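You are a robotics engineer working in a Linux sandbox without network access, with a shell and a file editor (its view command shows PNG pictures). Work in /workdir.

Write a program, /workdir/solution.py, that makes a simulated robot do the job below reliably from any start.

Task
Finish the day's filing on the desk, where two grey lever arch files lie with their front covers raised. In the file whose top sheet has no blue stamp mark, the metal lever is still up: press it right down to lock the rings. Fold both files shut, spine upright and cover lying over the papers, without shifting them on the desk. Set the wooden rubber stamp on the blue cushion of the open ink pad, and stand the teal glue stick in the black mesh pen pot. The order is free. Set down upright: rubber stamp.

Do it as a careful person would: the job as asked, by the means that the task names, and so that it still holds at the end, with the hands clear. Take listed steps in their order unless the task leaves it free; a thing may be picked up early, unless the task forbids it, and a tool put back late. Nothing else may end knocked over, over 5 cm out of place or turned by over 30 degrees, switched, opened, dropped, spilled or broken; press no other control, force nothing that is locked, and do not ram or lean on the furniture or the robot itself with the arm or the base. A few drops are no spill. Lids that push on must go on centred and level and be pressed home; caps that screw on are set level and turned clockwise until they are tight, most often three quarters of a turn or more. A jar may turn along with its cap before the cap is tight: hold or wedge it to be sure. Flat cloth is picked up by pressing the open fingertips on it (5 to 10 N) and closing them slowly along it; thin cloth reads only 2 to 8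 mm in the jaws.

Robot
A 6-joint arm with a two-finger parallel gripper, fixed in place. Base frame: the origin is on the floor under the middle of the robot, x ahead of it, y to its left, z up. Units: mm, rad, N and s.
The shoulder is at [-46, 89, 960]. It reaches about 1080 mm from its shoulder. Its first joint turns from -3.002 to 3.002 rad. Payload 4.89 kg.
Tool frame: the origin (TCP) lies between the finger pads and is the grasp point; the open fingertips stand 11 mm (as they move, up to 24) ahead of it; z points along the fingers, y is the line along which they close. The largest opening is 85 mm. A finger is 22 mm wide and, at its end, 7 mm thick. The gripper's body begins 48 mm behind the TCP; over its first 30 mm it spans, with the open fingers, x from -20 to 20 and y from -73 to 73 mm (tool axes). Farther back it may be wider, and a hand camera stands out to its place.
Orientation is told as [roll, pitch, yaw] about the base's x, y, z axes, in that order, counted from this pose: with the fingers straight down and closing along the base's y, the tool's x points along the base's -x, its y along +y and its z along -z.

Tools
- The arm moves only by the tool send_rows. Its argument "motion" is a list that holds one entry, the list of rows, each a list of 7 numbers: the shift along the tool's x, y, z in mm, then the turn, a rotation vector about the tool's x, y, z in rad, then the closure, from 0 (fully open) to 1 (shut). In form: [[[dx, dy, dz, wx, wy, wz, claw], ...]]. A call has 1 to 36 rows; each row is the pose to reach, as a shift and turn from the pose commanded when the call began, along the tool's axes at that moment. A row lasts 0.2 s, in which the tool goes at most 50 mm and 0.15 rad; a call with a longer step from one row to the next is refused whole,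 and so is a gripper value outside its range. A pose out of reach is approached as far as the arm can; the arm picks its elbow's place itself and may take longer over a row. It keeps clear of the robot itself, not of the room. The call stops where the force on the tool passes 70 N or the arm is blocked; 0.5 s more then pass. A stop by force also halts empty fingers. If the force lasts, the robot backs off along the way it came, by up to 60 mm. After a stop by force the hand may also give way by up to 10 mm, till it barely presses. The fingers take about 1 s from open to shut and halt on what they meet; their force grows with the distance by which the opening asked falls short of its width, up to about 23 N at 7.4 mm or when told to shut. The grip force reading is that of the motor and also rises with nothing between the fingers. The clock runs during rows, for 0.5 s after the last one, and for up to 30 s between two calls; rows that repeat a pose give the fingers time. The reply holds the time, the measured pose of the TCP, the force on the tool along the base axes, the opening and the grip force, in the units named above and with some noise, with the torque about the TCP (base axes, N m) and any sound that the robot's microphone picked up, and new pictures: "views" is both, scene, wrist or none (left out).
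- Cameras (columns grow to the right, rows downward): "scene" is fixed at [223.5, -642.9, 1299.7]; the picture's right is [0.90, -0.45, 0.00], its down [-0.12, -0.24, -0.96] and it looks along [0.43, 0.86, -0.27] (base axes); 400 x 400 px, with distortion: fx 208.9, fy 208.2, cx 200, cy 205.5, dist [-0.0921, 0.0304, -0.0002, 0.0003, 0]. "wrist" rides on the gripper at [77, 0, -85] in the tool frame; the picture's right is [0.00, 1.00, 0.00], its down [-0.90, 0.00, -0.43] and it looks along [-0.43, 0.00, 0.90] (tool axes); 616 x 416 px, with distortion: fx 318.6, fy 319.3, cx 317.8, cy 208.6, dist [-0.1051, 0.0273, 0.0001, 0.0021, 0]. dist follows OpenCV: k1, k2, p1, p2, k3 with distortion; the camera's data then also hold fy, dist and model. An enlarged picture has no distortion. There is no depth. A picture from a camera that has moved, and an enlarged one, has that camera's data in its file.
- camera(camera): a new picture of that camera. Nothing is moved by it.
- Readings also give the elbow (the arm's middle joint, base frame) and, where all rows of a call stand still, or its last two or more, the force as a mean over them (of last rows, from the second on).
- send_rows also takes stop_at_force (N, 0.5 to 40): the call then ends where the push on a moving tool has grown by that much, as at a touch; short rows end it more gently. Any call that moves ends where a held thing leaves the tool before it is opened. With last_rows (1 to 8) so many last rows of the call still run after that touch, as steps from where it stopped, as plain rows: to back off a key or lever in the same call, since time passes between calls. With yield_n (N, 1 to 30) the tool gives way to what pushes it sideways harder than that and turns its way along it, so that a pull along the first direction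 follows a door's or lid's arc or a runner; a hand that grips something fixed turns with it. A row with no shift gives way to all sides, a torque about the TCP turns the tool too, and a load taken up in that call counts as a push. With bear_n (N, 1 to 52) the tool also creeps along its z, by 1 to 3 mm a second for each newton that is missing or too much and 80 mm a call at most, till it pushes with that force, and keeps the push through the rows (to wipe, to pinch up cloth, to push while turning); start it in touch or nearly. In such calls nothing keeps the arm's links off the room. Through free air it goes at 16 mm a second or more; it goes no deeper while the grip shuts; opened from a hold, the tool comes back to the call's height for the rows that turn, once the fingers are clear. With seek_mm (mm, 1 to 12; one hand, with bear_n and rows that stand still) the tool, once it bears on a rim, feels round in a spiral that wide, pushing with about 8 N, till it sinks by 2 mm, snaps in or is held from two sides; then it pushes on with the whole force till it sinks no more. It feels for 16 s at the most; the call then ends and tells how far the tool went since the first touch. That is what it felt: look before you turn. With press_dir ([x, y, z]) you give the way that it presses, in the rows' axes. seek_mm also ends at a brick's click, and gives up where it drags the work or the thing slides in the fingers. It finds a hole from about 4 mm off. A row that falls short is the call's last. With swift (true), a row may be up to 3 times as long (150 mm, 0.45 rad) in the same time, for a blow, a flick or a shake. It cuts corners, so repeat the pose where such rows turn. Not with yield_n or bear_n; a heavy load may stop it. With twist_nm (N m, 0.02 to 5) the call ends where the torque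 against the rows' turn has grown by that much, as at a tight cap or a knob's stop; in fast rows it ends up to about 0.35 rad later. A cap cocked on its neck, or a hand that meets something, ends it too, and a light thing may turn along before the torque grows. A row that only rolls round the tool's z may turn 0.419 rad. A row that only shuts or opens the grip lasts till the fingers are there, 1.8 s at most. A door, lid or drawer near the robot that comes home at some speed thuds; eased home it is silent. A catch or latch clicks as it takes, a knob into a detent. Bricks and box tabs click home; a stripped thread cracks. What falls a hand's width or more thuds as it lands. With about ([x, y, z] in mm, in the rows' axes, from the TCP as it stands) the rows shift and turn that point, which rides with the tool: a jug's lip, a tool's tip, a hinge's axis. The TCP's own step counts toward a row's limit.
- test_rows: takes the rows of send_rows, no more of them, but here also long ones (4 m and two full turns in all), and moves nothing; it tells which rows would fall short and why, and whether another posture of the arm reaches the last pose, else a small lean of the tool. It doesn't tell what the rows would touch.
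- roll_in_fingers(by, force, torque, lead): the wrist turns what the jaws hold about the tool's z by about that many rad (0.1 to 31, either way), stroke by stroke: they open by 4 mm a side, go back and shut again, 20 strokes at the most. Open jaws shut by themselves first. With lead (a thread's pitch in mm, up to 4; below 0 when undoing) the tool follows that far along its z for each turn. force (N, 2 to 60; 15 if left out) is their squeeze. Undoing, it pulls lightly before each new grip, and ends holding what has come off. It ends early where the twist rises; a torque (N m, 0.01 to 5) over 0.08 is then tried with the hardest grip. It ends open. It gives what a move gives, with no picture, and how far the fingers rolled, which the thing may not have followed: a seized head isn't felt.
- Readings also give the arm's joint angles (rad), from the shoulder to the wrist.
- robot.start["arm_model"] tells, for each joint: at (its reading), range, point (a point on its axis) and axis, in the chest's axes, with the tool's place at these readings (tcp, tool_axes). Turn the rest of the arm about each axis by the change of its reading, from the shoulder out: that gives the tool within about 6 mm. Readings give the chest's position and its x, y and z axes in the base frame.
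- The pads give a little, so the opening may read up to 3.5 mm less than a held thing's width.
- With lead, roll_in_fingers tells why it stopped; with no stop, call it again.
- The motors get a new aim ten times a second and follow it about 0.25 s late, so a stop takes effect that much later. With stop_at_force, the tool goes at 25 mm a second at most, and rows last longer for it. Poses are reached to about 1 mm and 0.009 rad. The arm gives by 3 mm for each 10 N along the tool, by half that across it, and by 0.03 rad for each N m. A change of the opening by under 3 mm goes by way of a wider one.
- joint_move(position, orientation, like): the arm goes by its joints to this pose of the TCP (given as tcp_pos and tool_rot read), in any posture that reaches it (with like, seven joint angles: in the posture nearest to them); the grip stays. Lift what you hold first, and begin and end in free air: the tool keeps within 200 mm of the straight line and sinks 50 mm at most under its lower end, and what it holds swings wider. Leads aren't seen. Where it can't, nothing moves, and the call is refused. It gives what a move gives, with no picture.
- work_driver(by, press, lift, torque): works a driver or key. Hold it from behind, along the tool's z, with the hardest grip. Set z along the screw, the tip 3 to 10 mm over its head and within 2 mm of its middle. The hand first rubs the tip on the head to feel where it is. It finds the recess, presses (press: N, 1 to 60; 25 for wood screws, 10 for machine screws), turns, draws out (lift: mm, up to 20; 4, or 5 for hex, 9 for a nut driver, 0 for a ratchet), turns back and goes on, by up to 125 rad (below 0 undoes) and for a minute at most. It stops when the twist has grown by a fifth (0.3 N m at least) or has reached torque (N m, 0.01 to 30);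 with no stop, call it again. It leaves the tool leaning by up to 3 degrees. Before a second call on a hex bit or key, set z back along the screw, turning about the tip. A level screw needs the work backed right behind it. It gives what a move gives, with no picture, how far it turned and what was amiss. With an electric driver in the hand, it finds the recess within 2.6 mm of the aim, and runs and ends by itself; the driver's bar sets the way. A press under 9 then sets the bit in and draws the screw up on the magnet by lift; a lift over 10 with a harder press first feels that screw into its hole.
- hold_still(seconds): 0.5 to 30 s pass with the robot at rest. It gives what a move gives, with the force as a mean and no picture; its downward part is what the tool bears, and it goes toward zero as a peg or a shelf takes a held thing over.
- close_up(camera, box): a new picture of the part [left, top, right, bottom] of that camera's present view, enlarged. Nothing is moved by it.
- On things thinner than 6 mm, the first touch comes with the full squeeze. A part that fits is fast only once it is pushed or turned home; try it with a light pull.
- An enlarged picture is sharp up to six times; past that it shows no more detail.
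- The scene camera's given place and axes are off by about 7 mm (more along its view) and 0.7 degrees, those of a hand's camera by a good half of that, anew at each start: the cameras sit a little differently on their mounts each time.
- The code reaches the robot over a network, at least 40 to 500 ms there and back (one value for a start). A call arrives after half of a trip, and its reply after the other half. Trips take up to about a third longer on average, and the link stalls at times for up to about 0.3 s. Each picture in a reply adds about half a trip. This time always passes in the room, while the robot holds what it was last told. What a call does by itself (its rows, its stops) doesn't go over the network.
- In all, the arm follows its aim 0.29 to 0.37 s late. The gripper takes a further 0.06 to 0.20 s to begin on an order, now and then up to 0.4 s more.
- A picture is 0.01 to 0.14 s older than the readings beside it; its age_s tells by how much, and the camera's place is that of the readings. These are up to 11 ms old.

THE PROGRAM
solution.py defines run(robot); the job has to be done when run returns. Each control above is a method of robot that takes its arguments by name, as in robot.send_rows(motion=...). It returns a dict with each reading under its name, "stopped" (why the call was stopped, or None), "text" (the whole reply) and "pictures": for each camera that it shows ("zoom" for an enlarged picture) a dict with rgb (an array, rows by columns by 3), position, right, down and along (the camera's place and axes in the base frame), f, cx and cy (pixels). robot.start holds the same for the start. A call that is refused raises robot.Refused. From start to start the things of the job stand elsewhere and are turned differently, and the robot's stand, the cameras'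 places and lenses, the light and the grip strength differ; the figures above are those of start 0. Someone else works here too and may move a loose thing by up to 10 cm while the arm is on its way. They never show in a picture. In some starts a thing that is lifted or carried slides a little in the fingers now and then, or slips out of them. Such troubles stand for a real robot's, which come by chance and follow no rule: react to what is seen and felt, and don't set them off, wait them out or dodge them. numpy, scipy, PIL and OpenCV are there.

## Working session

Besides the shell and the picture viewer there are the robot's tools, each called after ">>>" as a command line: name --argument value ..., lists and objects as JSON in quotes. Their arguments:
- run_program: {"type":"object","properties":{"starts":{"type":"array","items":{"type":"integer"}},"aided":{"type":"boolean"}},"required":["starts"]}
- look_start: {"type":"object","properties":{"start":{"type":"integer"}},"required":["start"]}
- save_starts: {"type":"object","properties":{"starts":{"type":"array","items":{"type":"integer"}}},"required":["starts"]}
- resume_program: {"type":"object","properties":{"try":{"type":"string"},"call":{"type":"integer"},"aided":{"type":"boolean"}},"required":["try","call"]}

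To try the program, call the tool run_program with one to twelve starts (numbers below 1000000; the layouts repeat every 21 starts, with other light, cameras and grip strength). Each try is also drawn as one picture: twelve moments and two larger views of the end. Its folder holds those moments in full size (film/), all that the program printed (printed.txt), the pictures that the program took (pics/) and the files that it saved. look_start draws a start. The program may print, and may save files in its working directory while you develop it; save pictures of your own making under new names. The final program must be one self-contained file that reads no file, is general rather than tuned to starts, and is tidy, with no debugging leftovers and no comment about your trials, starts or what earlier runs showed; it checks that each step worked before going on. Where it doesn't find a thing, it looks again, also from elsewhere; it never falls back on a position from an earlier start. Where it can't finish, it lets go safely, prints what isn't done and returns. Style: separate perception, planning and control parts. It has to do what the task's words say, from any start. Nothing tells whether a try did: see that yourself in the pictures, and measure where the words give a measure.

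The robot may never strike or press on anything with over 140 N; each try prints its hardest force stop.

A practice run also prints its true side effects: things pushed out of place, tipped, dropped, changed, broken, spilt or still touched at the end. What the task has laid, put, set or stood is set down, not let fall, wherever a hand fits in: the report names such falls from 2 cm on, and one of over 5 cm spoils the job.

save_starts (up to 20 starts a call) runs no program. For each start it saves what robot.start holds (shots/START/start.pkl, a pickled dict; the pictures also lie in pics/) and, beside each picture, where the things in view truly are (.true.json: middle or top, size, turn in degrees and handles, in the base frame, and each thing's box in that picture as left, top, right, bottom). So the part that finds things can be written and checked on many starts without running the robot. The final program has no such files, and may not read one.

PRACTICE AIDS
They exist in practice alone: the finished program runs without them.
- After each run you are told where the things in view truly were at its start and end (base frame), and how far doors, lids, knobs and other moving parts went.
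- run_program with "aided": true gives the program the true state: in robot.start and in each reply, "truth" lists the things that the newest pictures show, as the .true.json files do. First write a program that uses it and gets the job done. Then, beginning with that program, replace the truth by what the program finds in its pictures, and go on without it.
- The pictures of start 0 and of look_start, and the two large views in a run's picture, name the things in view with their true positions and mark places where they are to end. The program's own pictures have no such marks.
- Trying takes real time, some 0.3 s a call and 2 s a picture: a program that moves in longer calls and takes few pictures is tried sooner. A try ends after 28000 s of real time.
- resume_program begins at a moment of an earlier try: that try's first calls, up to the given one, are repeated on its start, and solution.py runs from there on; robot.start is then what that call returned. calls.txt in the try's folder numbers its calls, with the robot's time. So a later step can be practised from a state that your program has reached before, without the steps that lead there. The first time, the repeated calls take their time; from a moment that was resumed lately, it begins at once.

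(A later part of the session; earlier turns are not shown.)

View /tmp/m103.png

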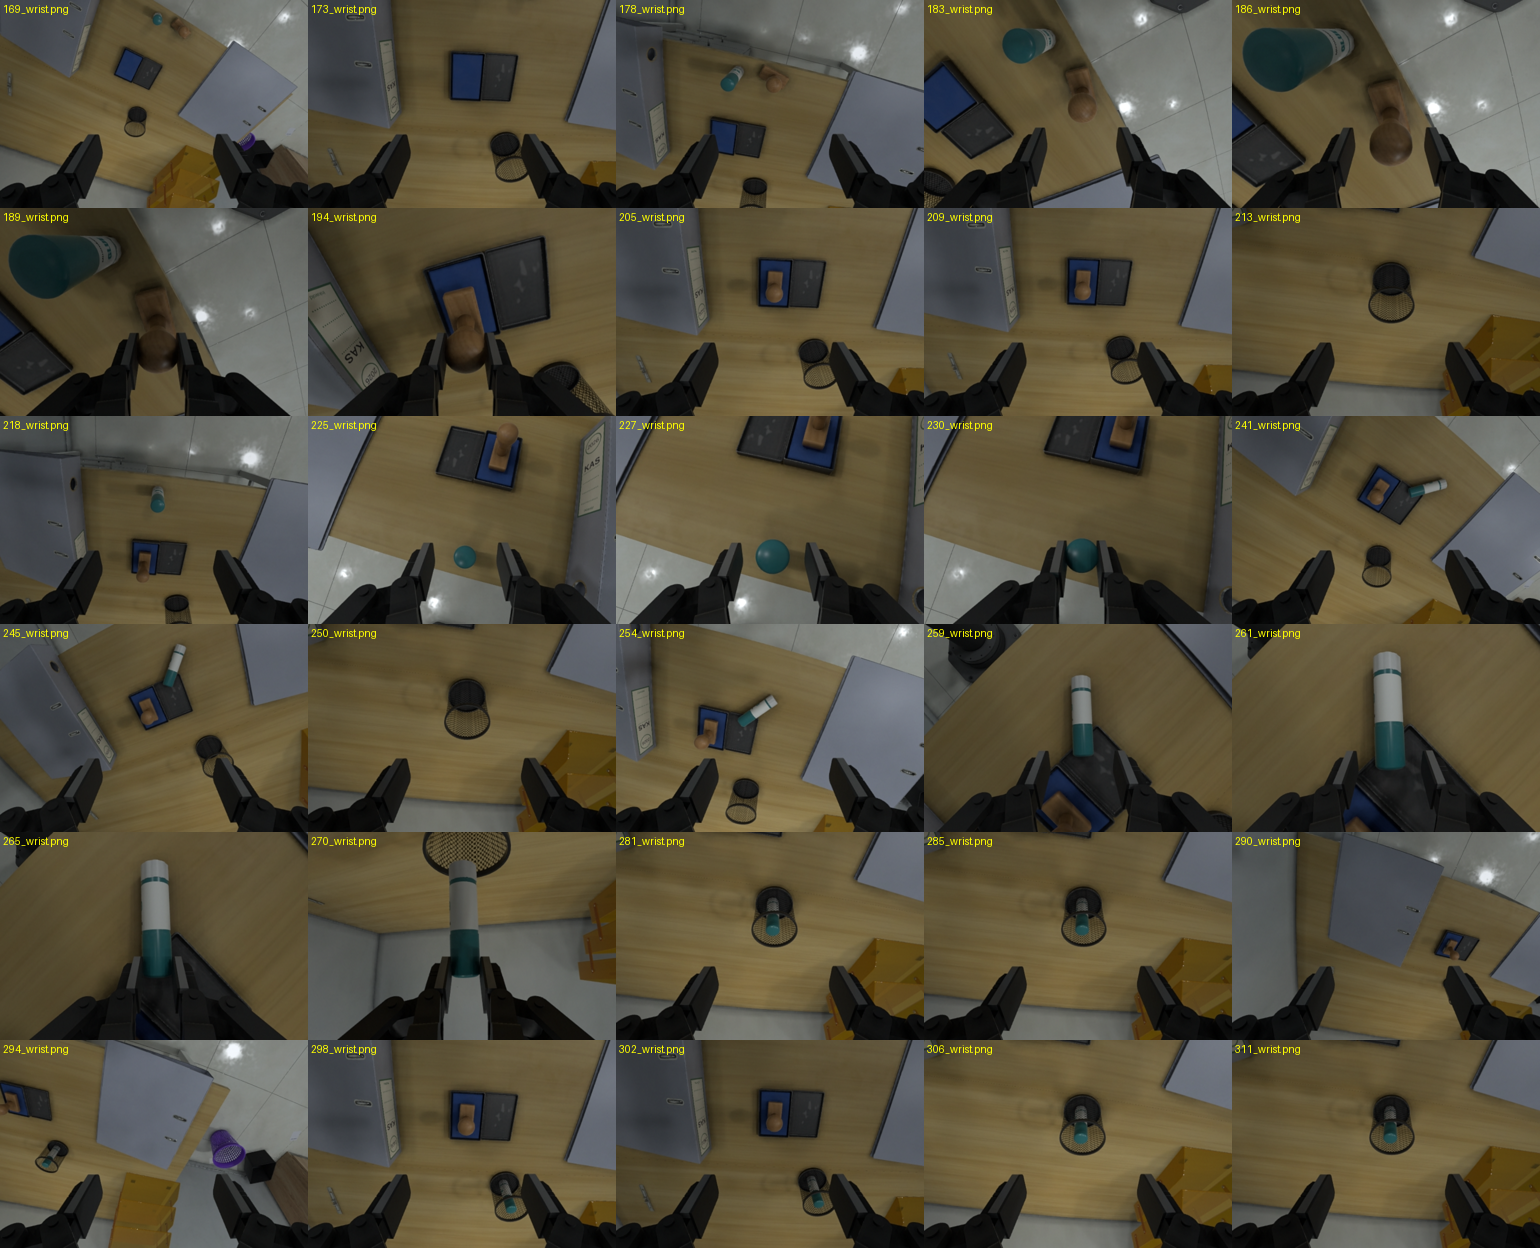

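>>> run_program --starts '[111,112,113,114,115,116,117,118,119,120,121]'

```text
start 111: the program ran to its end; ended at 405 s after 241 calls; force stops 0; side effects: none; picture: runs/030_start111/film.png
truly, at the start (base frame, mm): voucher file lever middle [376.0, -714.0, 814.0], turned to 68.0 degrees (shut 0.0, open 68.0); voucher file spine middle [431.0, -663.0, 751.0], turned to 0.0 degrees (shut 90.0, open 0.0); bill file spine middle [918.0, -176.0, 751.0], turned to 0.0 degrees (shut 90.0, open 0.0); rubber stamp middle [418.0, -524.0, 789.0], turned 115.0 degrees; ink pad top [593.0, -535.0, 764.0], turned -131.0 degrees; glue stick middle [507.0, -511.0, 798.0], turned 172.0 degrees; pen pot middle [740.0, -635.0, 799.0], turned -141.0 degrees; stamped bill middle [781.0, -298.0, 753.0], its own corners [[759.0, -122.0, 753.0], [609.0, -261.0, 753.0], [805.0, -464.0, 753.0], [954.0, -334.0, 753.0]], 100% lying open; filed bill middle [789.0, -292.0, 753.0], its own corners [[759.0, -123.0, 753.0], [609.0, -264.0, 753.0], [805.0, -474.0, 753.0], [956.0, -333.0, 753.0]], 100% lying open; bill file middle [790.0, -299.0, 776.0], turned -135.0 degrees; ink pad middle [620.0, -559.0, 758.0], turned -131.0 degrees; bill file cover middle [908.0, -181.0, 888.0], turned to 108.0 degrees (shut 101.0, open 0.0); voucher file cover middle [422.0, -667.0, 887.0], turned to 108.0 degrees (shut 101.0, open 0.0); bill file lever middle [840.0, -206.0, 768.0], turned to -0.0 degrees (shut 0.0, open 68.0)
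truly, at the end (base frame, mm): voucher file spine middle [407.0, -689.0, 787.0], turned to 91.0 degrees (shut 90.0, open 0.0); bill file spine middle [894.0, -203.0, 787.0], turned to 90.5 degrees (shut 90.0, open 0.0); rubber stamp middle [595.0, -532.0, 803.0], turned 48.0 degrees; ink pad top [593.0, -535.0, 764.0], turned -131.0 degrees; glue stick middle [741.0, -636.0, 802.0], turned 172.0 degrees; pen pot middle [740.0, -635.0, 799.0], turned -141.0 degrees; ink pad middle [620.0, -559.0, 758.0], turned -131.0 degrees
truly, parts that move: voucher file lever turns from 0 (shut) to 68 (open) degrees: 68 at the start, -0 to 68 on the way, -0 at the end; voucher file spine turns from 90 (shut) to 0 (open) degrees: 0 at the start, 0 to 91 on the way, 91 at the end; bill file spine turns from 90 (shut) to 0 (open) degrees: 0 at the start, 0 to 90.5 on the way, 90.5 at the end; bill file cover turns from 101 (shut) to 0 (open) degrees: 108 at the start, 101.9 to 108 on the way, 102.3 at the end; voucher file cover turns from 101 (shut) to 0 (open) degrees: 108 at the start, 102.2 to 108 on the way, 102.5 at the end; bill file lever turns from 0 (shut) to 68 (open) degrees: -0 at the start, -0 to -0 on the way, -0 at the end; bill file arches turns from 0 (shut) to 25 (open) degrees: -0 at the start, -0 to -0 on the way, -0 at the end; voucher file arches turns from 0 (shut) to 25 (open) degrees: 24 at the start, -0 to 24 on the way, -0 at the end

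start 112: the program ran to its end; ended at 444 s after 253 calls; force stops 0; side effects: none; picture: runs/030_start112/film.png
truly, at the start (base frame, mm): voucher file lever middle [482.0, -608.0, 814.0], turned to 68.0 degrees (shut 0.0, open 68.0); voucher file spine middle [538.0, -557.0, 751.0], turned to 0.0 degrees (shut 90.0, open 0.0); bill file spine middle [1030.0, -64.0, 751.0], turned to 0.0 degrees (shut 90.0, open 0.0); rubber stamp middle [588.0, -415.0, 789.0], turned 59.0 degrees; ink pad top [673.0, -442.0, 764.0], turned -133.0 degrees; glue stick middle [728.0, -276.0, 798.0], turned -71.0 degrees; pen pot middle [878.0, -516.0, 799.0], turned -4.0 degrees; voucher file cover middle [528.0, -561.0, 887.0], turned to 108.0 degrees (shut 101.0, open 0.0); voucher file arches middle [502.0, -587.0, 789.0], turned to 24.0 degrees (shut 0.0, open 25.0); cash voucher middle [411.0, -676.0, 753.0], its own corners [[373.0, -504.0, 753.0], [225.0, -653.0, 753.0], [436.0, -862.0, 753.0], [584.0, -713.0, 753.0]], 100% lying open; voucher file middle [410.0, -679.0, 776.0], turned -135.0 degrees; cash voucher middle [414.0, -678.0, 753.0], its own corners [[379.0, -505.0, 753.0], [228.0, -651.0, 753.0], [435.0, -865.0, 753.0], [586.0, -718.0, 753.0]], 100% lying open; cash voucher middle [414.0, -682.0, 754.0], its own corners [[380.0, -510.0, 753.0], [229.0, -656.0, 753.0], [436.0, -869.0, 753.0], [587.0, -723.0, 753.0]], 100% lying open
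truly, at the end (base frame, mm): voucher file spine middle [513.0, -585.0, 787.0], turned to 91.0 degrees (shut 90.0, open 0.0); bill file spine middle [1005.0, -92.0, 787.0], turned to 91.1 degrees (shut 90.0, open 0.0); rubber stamp middle [674.0, -441.0, 803.0], turned 47.0 degrees; ink pad top [673.0, -442.0, 764.0], turned -133.0 degrees; glue stick middle [881.0, -516.0, 802.0], turned -86.0 degrees; pen pot middle [878.0, -516.0, 799.0], turned -4.0 degrees; ink pad middle [699.0, -467.0, 758.0], turned -133.0 degrees
truly, parts that move: voucher file lever turns from 0 (shut) to 68 (open) degrees: 68 at the start, -0 to 68 on the way, -0 at the end; voucher file spine turns from 90 (shut) to 0 (open) degrees: 0 at the start, 0 to 91 on the way, 91 at the end; bill file spine turns from 90 (shut) to 0 (open) degrees: 0 at the start, 0 to 91.3 on the way, 91.1 at the end; voucher file cover turns from 101 (shut) to 0 (open) degrees: 108 at the start, 102.2 to 108 on the way, 102.5 at the end; voucher file arches turns from 0 (shut) to 25 (open) degrees: 24 at the start, -0 to 24 on the way, -0 at the end; bill file cover turns from 101 (shut) to 0 (open) degrees: 108 at the start, 101.5 to 108 on the way, 101.6 at the end; bill file lever turns from 0 (shut) to 68 (open) degrees: -0 at the start, -0 to -0 on the way, -0 at the end; bill file arches turns from 0 (shut) to 25 (open) degrees: -0 at the start, -0 to -0 on the way, -0 at the end

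start 113: the program ran to its end; ended at 388 s after 241 calls; force stops 0; side effects: none; picture: runs/030_start113/film.png
truly, at the start (base frame, mm): voucher file spine middle [628.0, 467.0, 751.0], turned to 0.0 degrees (shut 90.0, open 0.0); bill file spine middle [195.0, 899.0, 751.0], turned to 0.0 degrees (shut 90.0, open 0.0); rubber stamp middle [500.0, 449.0, 789.0], turned 18.0 degrees; ink pad top [573.0, 641.0, 764.0], turned -165.0 degrees; glue stick middle [470.0, 674.0, 798.0], turned -117.0 degrees; pen pot middle [665.0, 761.0, 799.0], turned 82.0 degrees
truly, at the end (base frame, mm): voucher file spine middle [654.0, 442.0, 787.0], turned to 91.0 degrees (shut 90.0, open 0.0); bill file spine middle [222.0, 874.0, 787.0], turned to 91.0 degrees (shut 90.0, open 0.0); rubber stamp middle [574.0, 642.0, 803.0], turned 15.0 degrees; ink pad top [573.0, 641.0, 764.0], turned -166.0 degrees; glue stick middle [665.0, 762.0, 802.0], turned -117.0 degrees; pen pot middle [665.0, 761.0, 799.0], turned 82.0 degrees; ink pad middle [582.0, 606.0, 758.0], turned -166.0 degrees
truly, parts that move: voucher file spine turns from 90 (shut) to 0 (open) degrees: 0 at the start, 0 to 91 on the way, 91 at the end; bill file spine turns from 90 (shut) to 0 (open) degrees: 0 at the start, 0 to 91.2 on the way, 91 at the end; voucher file lever turns from 0 (shut) to 68 (open) degrees: 68 at the start, -0 to 68 on the way, -0 at the end; bill file cover turns from 101 (shut) to 0 (open) degrees: 108 at the start, 101.6 to 108 on the way, 101.8 at the end; bill file arches turns from 0 (shut) to 25 (open) degrees: -0 at the start, -0 to -0 on the way, -0 at the end; bill file lever turns from 0 (shut) to 68 (open) degrees: -0 at the start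, -0 to -0 on the way, -0 at the end; voucher file cover turns from 101 (shut) to 0 (open) degrees: 108 at the start, 102.2 to 108 on the way, 102.5 at the end; voucher file arches turns from 0 (shut) to 25 (open) degrees: 24 at the start, -0 to 24 on the way, -0 at the end

start 114: the program ran to its end; ended at 387 s after 256 calls; force stops 0; side effects: none; picture: runs/030_start114/film.png
truly, at the start (base frame, mm): voucher file lever middle [411.0, -608.0, 814.0], turned to 68.0 degrees (shut 0.0, open 68.0); voucher file spine middle [467.0, -557.0, 751.0], turned to 0.0 degrees (shut 90.0, open 0.0); bill file spine middle [898.0, -125.0, 751.0], turned to 0.0 degrees (shut 90.0, open 0.0); rubber stamp middle [575.0, -330.0, 789.0], turned -79.0 degrees; ink pad top [756.0, -626.0, 764.0], turned 174.0 degrees; glue stick middle [451.0, -383.0, 798.0], turned 78.0 degrees; pen pot middle [646.0, -416.0, 799.0], turned 112.0 degrees; voucher file cover middle [458.0, -561.0, 887.0], turned to 108.0 degrees (shut 101.0, open 0.0); voucher file arches middle [431.0, -587.0, 789.0], turned to 24.0 degrees (shut 0.0, open 25.0)
truly, at the end (base frame, mm): voucher file spine middle [441.0, -584.0, 787.0], turned to 91.8 degrees (shut 90.0, open 0.0); bill file spine middle [873.0, -151.0, 787.0], turned to 90.9 degrees (shut 90.0, open 0.0); rubber stamp middle [759.0, -623.0, 803.0], turned 174.0 degrees; ink pad top [756.0, -626.0, 764.0], turned 174.0 degrees; glue stick middle [648.0, -416.0, 802.0], turned 93.0 degrees; pen pot middle [646.0, -416.0, 799.0], turned 112.0 degrees; bill file cover middle [771.0, -248.0, 789.0], turned to 101.9 degrees (shut 101.0, open 0.0); bill file middle [771.0, -248.0, 776.0], turned -135.0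 degrees
truly, parts that move: voucher file lever turns from 0 (shut) to 68 (open) degrees: 68 at the start, -0 to 68 on the way, -0 at the end; voucher file spine turns from 90 (shut) to 0 (open) degrees: 0 at the start, 0 to 92.1 on the way, 91.8 at the end; bill file spine turns from 90 (shut) to 0 (open) degrees: 0 at the start, 0 to 91 on the way, 90.9 at the end; voucher file cover turns from 101 (shut) to 0 (open) degrees: 108 at the start, 101.5 to 108 on the way, 101.7 at the end; voucher file arches turns from 0 (shut) to 25 (open) degrees: 24 at the start, -0 to 24 on the way, -0 at the end; bill file cover turns from 101 (shut) to 0 (open) degrees: 108 at the start, 101.8 to 108 on the way, 101.9 at the end; bill file arches turns from 0 (shut) to 25 (open) degrees: -0 at the start, -0 to -0 on the way, -0 at the end; bill file lever turns from 0 (shut) to 68 (open) degrees: -0 at the start, -0 to -0 on the way, -0 at the end

start 115: the program ran to its end; ended at 363 s after 239 calls; force stops 0; side effects: none; picture: runs/030_start115/film.png
truly, at the start (base frame, mm): voucher file spine middle [628.0, 467.0, 751.0], turned to 0.0 degrees (shut 90.0, open 0.0); bill file spine middle [201.0, 894.0, 751.0], turned to 0.0 degrees (shut 90.0, open 0.0); rubber stamp middle [412.0, 496.0, 789.0], turned 149.0 degrees; ink pad top [580.0, 557.0, 764.0], turned -45.0 degrees; glue stick middle [490.0, 506.0, 798.0], turned -106.0 degrees; pen pot middle [489.0, 646.0, 799.0], turned -48.0 degrees; bill file cover middle [205.0, 884.0, 888.0], turned to 108.0 degrees (shut 101.0, open 0.0)
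truly, at the end (base frame, mm): voucher file spine middle [654.0, 442.0, 787.0], turned to 91.0 degrees (shut 90.0, open 0.0); bill file spine middle [228.0, 868.0, 787.0], turned to 92.3 degrees (shut 90.0, open 0.0); rubber stamp middle [579.0, 557.0, 803.0], turned 136.0 degrees; ink pad top [580.0, 557.0, 764.0], turned -45.0 degrees; glue stick middle [490.0, 647.0, 802.0], turned -92.0 degrees; pen pot middle [489.0, 646.0, 799.0], turned -48.0 degrees; ink pad middle [605.0, 582.0, 758.0], turned -45.0 degrees; bill file cover middle [325.0, 765.0, 789.0], turned to 100.5 degrees (shut 101.0, open 0.0); stamped bill middle [323.0, 757.0, 753.0], its own corners [[147.0, 735.0, 753.0], [285.0, 585.0, 753.0], [488.0, 781.0, 753.0], [359.0, 930.0, 753.0]], 100% lying open; bill file middle [324.0, 766.0, 776.0], turned -45.0 degrees
truly, parts that move: voucher file spine turns from 90 (shut) to 0 (open) degrees: 0 at the start, 0 to 91 on the way, 91 at the end; bill file spine turns from 90 (shut) to 0 (open) degrees: 0 at the start, 0 to 92.4 on the way, 92.3 at the end; bill file cover turns from 101 (shut) to 0 (open) degrees: 108 at the start, 100.4 to 108 on the way, 100.5 at the end; voucher file lever turns from 0 (shut) to 68 (open) degrees: 68 at the start, -0 to 68 on the way, -0 at the end; bill file arches turns from 0 (shut) to 25 (open) degrees: -0 at the start, -0 to -0 on the way, -0 at the end; bill file lever turns from 0 (shut) to 68 (open) degrees: -0 at the start, -0 to -0 on the way, -0 at the end; voucher file cover turns from 101 (shut) to 0 (open) degrees: 108 at the start, 102.2 to 108 on the way, 102.5 at the end; voucher file arches turns from 0 (shut) to 25 (open) degrees: 24 at the start, -0 to 24 on the way, -0 at the end

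start 116: the program ran to its end; ended at 370 s after 241 calls; force stops 0; side effects: none; picture: runs/030_start116/film.png
truly, at the start (base frame, mm): voucher file lever middle [446.0, -714.0, 814.0], turned to 68.0 degrees (shut 0.0, open 68.0); voucher file spine middle [502.0, -663.0, 751.0], turned to 0.0 degrees (shut 90.0, open 0.0); bill file spine middle [979.0, -186.0, 751.0], turned to 0.0 degrees (shut 90.0, open 0.0); rubber stamp middle [547.0, -449.0, 789.0], turned 13.0 degrees; ink pad top [590.0, -613.0, 764.0], turned -32.0 degrees; glue stick middle [707.0, -509.0, 798.0], turned -123.0 degrees; pen pot middle [778.0, -693.0, 799.0], turned 78.0 degrees; voucher file cover middle [493.0, -667.0, 887.0], turned to 108.0 degrees (shut 101.0, open 0.0)
truly, at the end (base frame, mm): voucher file spine middle [476.0, -690.0, 787.0], turned to 91.8 degrees (shut 90.0, open 0.0); rubber stamp middle [593.0, -613.0, 803.0], turned -33.0 degrees; ink pad top [590.0, -613.0, 764.0], turned -32.0 degrees; glue stick middle [777.0, -689.0, 802.0], turned -138.0 degrees; pen pot middle [778.0, -693.0, 799.0], turned 78.0 degrees; ink pad middle [609.0, -583.0, 758.0], turned -32.0 degrees
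truly, parts that move: voucher file lever turns from 0 (shut) to 68 (open) degrees: 68 at the start, -0 to 68 on the way, -0 at the end; voucher file spine turns from 90 (shut) to 0 (open) degrees: 0 at the start, 0 to 91.9 on the way, 91.8 at the end; bill file spine turns from 90 (shut) to 0 (open) degrees: 0 at the start, 0 to 92.1 on the way, 92.1 at the end; voucher file cover turns from 101 (shut) to 0 (open) degrees: 108 at the start, 101.7 to 108 on the way, 101.7 at the end; bill file cover turns from 101 (shut) to 0 (open) degrees: 108 at the start, 100.7 to 108 on the way, 100.7 at the end; bill file arches turns from 0 (shut) to 25 (open) degrees: -0 at the start, -0 to -0 on the way, -0 at the end; bill file lever turns from 0 (shut) to 68 (open) degrees: -0 at the start, -0 to -0 on the way, -0 at the end; voucher file arches turns from 0 (shut) to 25 (open) degrees: 24 at the start, -0 to 24 on the way, -0 at the end

start 117: the program ran to its end; ended at 438 s after 244 calls; force stops 0; side effects: none; picture: runs/030_start117/film.png
truly, at the start (base frame, mm): voucher file spine middle [674.0, -164.0, 751.0], turned to 0.0 degrees (shut 90.0, open 0.0); bill file spine middle [674.0, 513.0, 751.0], turned to 0.0 degrees (shut 90.0, open 0.0); rubber stamp middle [619.0, -37.0, 789.0], turned -35.0 degrees; ink pad top [1006.0, 66.0, 764.0], turned 147.0 degrees; glue stick middle [605.0, -105.0, 798.0], turned 153.0 degrees; pen pot middle [561.0, 87.0, 799.0], turned -83.0 degrees; voucher file cover middle [670.0, -173.0, 887.0], turned to 108.0 degrees (shut 101.0, open 0.0)
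truly, at the end (base frame, mm): voucher file spine middle [675.0, -203.0, 787.0], turned to 92.6 degrees (shut 90.0, open 0.0); bill file spine middle [675.0, 476.0, 787.0], turned to 90.5 degrees (shut 90.0, open 0.0); rubber stamp middle [1004.0, 63.0, 803.0], turned -35.0 degrees; ink pad top [1006.0, 66.0, 764.0], turned 147.0 degrees; glue stick middle [562.0, 87.0, 802.0], turned 167.0 degrees; pen pot middle [561.0, 87.0, 799.0], turned -83.0 degrees
truly, parts that move: voucher file spine turns from 90 (shut) to 0 (open) degrees: 0 at the start, 0 to 93.1 on the way, 92.6 at the end; bill file spine turns from 90 (shut) to 0 (open) degrees: 0 at the start, 0 to 90.7 on the way, 90.5 at the end; voucher file cover turns from 101 (shut) to 0 (open) degrees: 108 at the start, 100.4 to 108 on the way, 100.9 at the end; voucher file lever turns from 0 (shut) to 68 (open) degrees: 68 at the start, -0 to 68 on the way, -0 at the end; bill file cover turns from 101 (shut) to 0 (open) degrees: 108 at the start, 101.9 to 108 on the way, 102.3 at the end; bill file arches turns from 0 (shut) to 25 (open) degrees: -0 at the start, -0 to -0 on the way, -0 at the end; bill file lever turns from 0 (shut) to 68 (open) degrees: -0 at the start, -0 to -0 on the way, -0 at the end; voucher file arches turns from 0 (shut) to 25 (open) degrees: 24 at the start, -0 to 24 on the way, -0 at the end

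start 118: the program ran to its end; ended at 408 s after 254 calls; force stops 0; side effects: none; picture: runs/030_start118/film.png
truly, at the start (base frame, mm): voucher file lever middle [608.0, 481.0, 814.0], turned to 68.0 degrees (shut 0.0, open 68.0); voucher file spine middle [557.0, 537.0, 751.0], turned to 0.0 degrees (shut 90.0, open 0.0); bill file spine middle [135.0, 959.0, 751.0], turned to 0.0 degrees (shut 90.0, open 0.0); rubber stamp middle [422.0, 584.0, 789.0], turned 38.0 degrees; ink pad top [512.0, 624.0, 764.0], turned -45.0 degrees; glue stick middle [377.0, 706.0, 798.0], turned 157.0 degrees; pen pot middle [455.0, 733.0, 799.0], turned -45.0 degrees; voucher file cover middle [561.0, 528.0, 887.0], turned to 108.0 degrees (shut 101.0, open 0.0); voucher file arches middle [587.0, 502.0, 789.0], turned to 24.0 degrees (shut 0.0, open 25.0); cash voucher middle [676.0, 412.0, 753.0], its own corners [[504.0, 373.0, 753.0], [653.0, 225.0, 753.0], [862.0, 436.0, 753.0], [713.0, 584.0, 753.0]], 100% lying open; voucher file middle [679.0, 409.0, 776.0], turned -45.0 degrees; cash voucher middle [678.0, 414.0, 753.0], its own corners [[505.0, 379.0, 753.0], [651.0, 228.0, 753.0], [865.0, 435.0, 753.0], [718.0, 586.0, 753.0]], 100% lying open; cash voucher middle [682.0, 415.0, 754.0], its own corners [[510.0, 380.0, 753.0], [656.0, 229.0, 753.0], [869.0, 436.0, 753.0], [723.0, 587.0, 753.0]], 100% lying open; ink pad middle [538.0, 650.0, 758.0], turned -45.0 degrees
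truly, at the end (base frame, mm): voucher file spine middle [584.0, 512.0, 787.0], turned to 91.3 degrees (shut 90.0, open 0.0); bill file spine middle [163.0, 934.0, 787.0], turned to 92.2 degrees (shut 90.0, open 0.0); rubber stamp middle [512.0, 624.0, 803.0], turned -44.0 degrees; ink pad top [512.0, 624.0, 764.0], turned -45.0 degrees; glue stick middle [455.0, 734.0, 802.0], turned 150.0 degrees; pen pot middle [455.0, 733.0, 799.0], turned -45.0 degrees; ink pad middle [538.0, 650.0, 758.0], turned -45.0 degrees; bill file cover middle [261.0, 832.0, 789.0], turned to 100.6 degrees (shut 101.0, open 0.0); voucher file arches middle [598.0, 492.0, 787.0], turned to -0.0 degrees (shut 0.0, open 25.0); bill file middle [260.0, 833.0, 776.0], turned -45.0 degrees
truly, parts that move: voucher file lever turns from 0 (shut) to 68 (open) degrees: 68 at the start, -0 to 68 on the way, -0 at the end; voucher file spine turns from 90 (shut) to 0 (open) degrees: 0 at the start, 0 to 91.6 on the way, 91.3 at the end; bill file spine turns from 90 (shut) to 0 (open) degrees: 0 at the start, 0 to 92.2 on the way, 92.2 at the end; voucher file cover turns from 101 (shut) to 0 (open) degrees: 108 at the start, 101.8 to 108 on the way, 102.2 at the end; voucher file arches turns from 0 (shut) to 25 (open) degrees: 24 at the start, -0 to 24 on the way, -0 at the end; bill file cover turns from 101 (shut) to 0 (open) degrees: 108 at the start, 100.6 to 108 on the way, 100.6 at the end; bill file arches turns from 0 (shut) to 25 (open) degrees: -0 at the start, -0 to -0 on the way, -0 at the end; bill file lever turns from 0 (shut) to 68 (open) degrees: -0 at the start, -0 to -0 on the way, -0 at the end

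start 119: the program ran to its end; ended at 372 s after 241 calls; force stops 0; side effects: none; picture: runs/030_start119/film.png
truly, at the start (base frame, mm): voucher file lever middle [771.0, -139.0, 814.0], turned to 68.0 degrees (shut 0.0, open 68.0); voucher file spine middle [774.0, -64.0, 751.0], turned to 0.0 degrees (shut 90.0, open 0.0); bill file spine middle [774.0, 653.0, 751.0], turned to 0.0 degrees (shut 90.0, open 0.0); rubber stamp middle [687.0, 57.0, 789.0], turned 143.0 degrees; ink pad top [916.0, 51.0, 764.0], turned -76.0 degrees; glue stick middle [692.0, 235.0, 798.0], turned 124.0 degrees; pen pot middle [987.0, 221.0, 799.0], turned 171.0 degrees; voucher file cover middle [770.0, -73.0, 887.0], turned to 108.0 degrees (shut 101.0, open 0.0); voucher file arches middle [770.0, -111.0, 789.0], turned to 24.0 degrees (shut 0.0, open 25.0); cash voucher middle [769.0, -238.0, 753.0], its own corners [[620.0, -143.0, 753.0], [621.0, -353.0, 753.0], [918.0, -352.0, 753.0], [917.0, -142.0, 753.0]], 100% lying open; voucher file middle [770.0, -241.0, 776.0], turned -90.0 degrees; cash voucher middle [772.0, -237.0, 753.0], its own corners [[625.0, -140.0, 753.0], [622.0, -350.0, 753.0], [919.0, -354.0, 753.0], [922.0, -144.0, 753.0]], 100% lying open; cash voucher middle [775.0, -240.0, 754.0], its own corners [[629.0, -143.0, 753.0], [626.0, -353.0, 753.0], [923.0, -357.0, 753.0], [926.0, -147.0, 753.0]], 100% lying open
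truly, at the end (base frame, mm): voucher file spine middle [775.0, -100.0, 787.0], turned to 91.6 degrees (shut 90.0, open 0.0); bill file spine middle [775.0, 616.0, 787.0], turned to 90.8 degrees (shut 90.0, open 0.0); rubber stamp middle [916.0, 52.0, 803.0], turned 105.0 degrees; ink pad top [916.0, 51.0, 764.0], turned -76.0 degrees; glue stick middle [988.0, 222.0, 802.0], turned 124.0 degrees; pen pot middle [987.0, 221.0, 799.0], turned 171.0 degrees; ink pad middle [951.0, 60.0, 758.0], turned -76.0 degrees
truly, parts that move: voucher file lever turns from 0 (shut) to 68 (open) degrees: 68 at the start, -0 to 68 on the way, -0 at the end; voucher file spine turns from 90 (shut) to 0 (open) degrees: 0 at the start, 0 to 91.6 on the way, 91.6 at the end; bill file spine turns from 90 (shut) to 0 (open) degrees: 0 at the start, 0 to 90.8 on the way, 90.8 at the end; voucher file cover turns from 101 (shut) to 0 (open) degrees: 108 at the start, 101.9 to 108 on the way, 101.9 at the end; voucher file arches turns from 0 (shut) to 25 (open) degrees: 24 at the start, -0 to 24 on the way, -0 at the end; bill file cover turns from 101 (shut) to 0 (open) degrees: 108 at the start, 101.9 to 108 on the way, 102 at the end; bill file arches turns from 0 (shut) to 25 (open) degrees: -0 at the start, -0 to -0 on the way, -0 at the end; bill file lever turns from 0 (shut) to 68 (open) degrees: -0 at the start, -0 to -0 on the way, -0 at the end

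start 120: the program ran to its end; ended at 506 s after 264 calls; force stops 0; side effects: none; picture: runs/030_start120/film.png
truly, at the start (base frame, mm): voucher file spine middle [431.0, -663.0, 751.0], turned to 0.0 degrees (shut 90.0, open 0.0); bill file spine middle [856.0, -238.0, 751.0], turned to 0.0 degrees (shut 90.0, open 0.0); rubber stamp middle [468.0, -516.0, 789.0], turned 77.0 degrees; ink pad top [713.0, -725.0, 764.0], turned 16.0 degrees; glue stick middle [552.0, -439.0, 798.0], turned -111.0 degrees; pen pot middle [579.0, -590.0, 799.0], turned -62.0 degrees; voucher file cover middle [422.0, -667.0, 887.0], turned to 108.0 degrees (shut 101.0, open 0.0); voucher file arches middle [396.0, -693.0, 789.0], turned to 24.0 degrees (shut 0.0, open 25.0)
truly, at the end (base frame, mm): voucher file spine middle [407.0, -689.0, 787.0], turned to 91.0 degrees (shut 90.0, open 0.0); bill file spine middle [830.0, -267.0, 787.0], turned to 92.5 degrees (shut 90.0, open 0.0); rubber stamp middle [712.0, -724.0, 803.0], turned 15.0 degrees; ink pad top [713.0, -725.0, 764.0], turned 16.0 degrees; glue stick middle [579.0, -590.0, 802.0], turned -111.0 degrees; pen pot middle [579.0, -590.0, 799.0], turned -62.0 degrees; voucher file arches middle [387.0, -704.0, 787.0], turned to -0.0 degrees (shut 0.0, open 25.0); ink pad middle [703.0, -690.0, 758.0], turned 16.0 degrees; bill file cover middle [727.0, -365.0, 789.0], turned to 100.3 degrees (shut 101.0, open 0.0)
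truly, parts that move: voucher file spine turns from 90 (shut) to 0 (open) degrees: 0 at the start, 0 to 91 on the way, 91 at the end; bill file spine turns from 90 (shut) to 0 (open) degrees: 0 at the start, 0 to 92.6 on the way, 92.5 at the end; voucher file cover turns from 101 (shut) to 0 (open) degrees: 108 at the start, 102.5 to 108 on the way, 102.5 at the end; voucher file arches turns from 0 (shut) to 25 (open) degrees: 24 at the start, -0 to 24 on the way, -0 at the end; bill file cover turns from 101 (shut) to 0 (open) degrees: 108 at the start, 100.2 to 108 on the way, 100.3 at the end; bill file arches turns from 0 (shut) to 25 (open) degrees: -0 at the start, -0 to -0 on the way, -0 at the end; bill file lever turns from 0 (shut) to 68 (open) degrees: -0 at the start, -0 to -0 on the way, -0 at the end; voucher file lever turns from 0 (shut) to 68 (open) degrees: 68 at the start, -0 to 68 on the way, -0 at the end

start 121: the program ran to its end; ended at 393 s after 242 calls; force stops 0; side effects: none; picture: runs/030_start121/film.png
truly, at the start (base frame, mm): voucher file spine middle [674.0, -164.0, 751.0], turned to 0.0 degrees (shut 90.0, open 0.0); bill file spine middle [674.0, 512.0, 751.0], turned to 0.0 degrees (shut 90.0, open 0.0); rubber stamp middle [617.0, 56.0, 789.0], turned 20.0 degrees; ink pad top [726.0, -20.0, 764.0], turned 3.0 degrees; glue stick middle [551.0, -67.0, 798.0], turned -53.0 degrees; pen pot middle [903.0, -31.0, 799.0], turned -109.0 degrees; voucher file cover middle [670.0, -173.0, 887.0], turned to 108.0 degrees (shut 101.0, open 0.0); ink pad middle [724.0, 16.0, 758.0], turned 3.0 degrees
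truly, at the end (base frame, mm): voucher file spine middle [675.0, -201.0, 787.0], turned to 91.8 degrees (shut 90.0, open 0.0); bill file spine middle [675.0, 475.0, 787.0], turned to 91.1 degrees (shut 90.0, open 0.0); rubber stamp middle [727.0, -21.0, 803.0], turned 2.0 degrees; ink pad top [726.0, -20.0, 764.0], turned 3.0 degrees; glue stick middle [904.0, -31.0, 802.0], turned -38.0 degrees; pen pot middle [903.0, -31.0, 799.0], turned -109.0 degrees; ink pad middle [724.0, 16.0, 758.0], turned 3.0 degrees; voucher file arches middle [671.0, -225.0, 787.0], turned to -0.0 degrees (shut 0.0, open 25.0)
truly, parts that move: voucher file spine turns from 90 (shut) to 0 (open) degrees: 0 at the start, 0 to 92.8 on the way, 91.8 at the end; bill file spine turns from 90 (shut) to 0 (open) degrees: 0 at the start, 0 to 91.1 on the way, 91.1 at the end; voucher file cover turns from 101 (shut) to 0 (open) degrees: 108 at the start, 100.7 to 108 on the way, 101.7 at the end; voucher file lever turns from 0 (shut) to 68 (open) degrees: 68 at the start, -0 to 68 on the way, -0 at the end; bill file cover turns from 101 (shut) to 0 (open) degrees: 108 at the start, 101.7 to 108 on the way, 101.7 at the end; bill file arches turns from 0 (shut) to 25 (open) degrees: -0 at the start, -0 to -0 on the way, -0 at the end; bill file lever turns from 0 (shut) to 68 (open) degrees: -0 at the start, -0 to -0 on the way, -0 at the end; voucher file arches turns from 0 (shut) to 25 (open) degrees: 24 at the start, -0 to 24 on the way, -0 at the end
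```

```bash
cd /workdir; cat > /tmp/mont.py <<'E'
from PIL import Image, ImageDraw
import glob,sys
def mont(d,out,skip=16):
    fs=sorted(glob.glob(d+'/pics/*wrist.png'))[skip:]
    W,H=231,156; C=7
    im=Image.new('RGB',(W*C,H*((len(fs)+C-1)//C)))
    for i,f in enumerate(fs):
        t=Image.open(f).convert('RGB').resize((W,H)); ImageDraw.Draw(t).text((3,3),d[-3:]+' '+f.split('/')[-1][:3],fill=(255,255,0)); im.paste(t,(W*(i%C),H*(i//C)))
    return im
ims=[mont(glob.glob('runs/*_start'+s)[-1],None) for s in sys.argv[2:]]
im=Image.new('RGB',(ims[0].width,sum(i.height for i in ims)))
y=0
for i in ims: im.paste(i,(0,y)); y+=i.height
im.save(sys.argv[1])
E
for d in runs/029_start* runs/030_start*; do echo $d calls $(wc -l < $d/calls.txt) cams $(grep -c camera $d/calls.txt) printed $(wc -c < $d/printed.txt); done
python3 /tmp/mont.py /tmp/a.png 120 114; python3 /tmp/mont.py /tmp/b.png 112 118; python3 /tmp/mont.py /tmp/c.png 102 105;  python3 /tmp/mont.py /tmp/d.png 106 101; sed -n 194,204p runs/029_start103/calls.txt
```

```text
runs/029_start101 calls 245 cams 39 printed 0
runs/029_start102 calls 253 cams 39 printed 0
runs/029_start103 calls 272 cams 46 printed 0
runs/029_start104 calls 241 cams 39 printed 0
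runs/029_start105 calls 252 cams 41 printed 0
runs/029_start106 calls 251 cams 41 printed 0
runs/029_start107 calls 244 cams 39 printed 0
runs/029_start108 calls 242 cams 39 printed 0
runs/029_start109 calls 241 cams 39 printed 0
runs/029_start110 calls 244 cams 39 printed 0
runs/030_start111 calls 241 cams 39 printed 0
runs/030_start112 calls 253 cams 42 printed 0
runs/030_start113 calls 241 cams 39 printed 0
runs/030_start114 calls 256 cams 42 printed 0
runs/030_start115 calls 239 cams 39 printed 0
runs/030_start116 calls 241 cams 39 printed 0
runs/030_start117 calls 244 cams 39 printed 0
runs/030_start118 calls 254 cams 42 printed 0
runs/030_start119 calls 241 cams 39 printed 0
runs/030_start120 calls 264 cams 44 printed 0
runs/030_start121 calls 242 cams 39 printed 0
194 349.0 s camera
195 351.2 s send_rows
196 351.5 s test_rows
197 355.4 s send_rows
198 357.4 s send_rows
199 359.7 s send_rows
200 360.0 s test_rows
201 365.9 s send_rows
202 371.6 s send_rows
203 372.7 s joint_move
204 372.9 s camera
```

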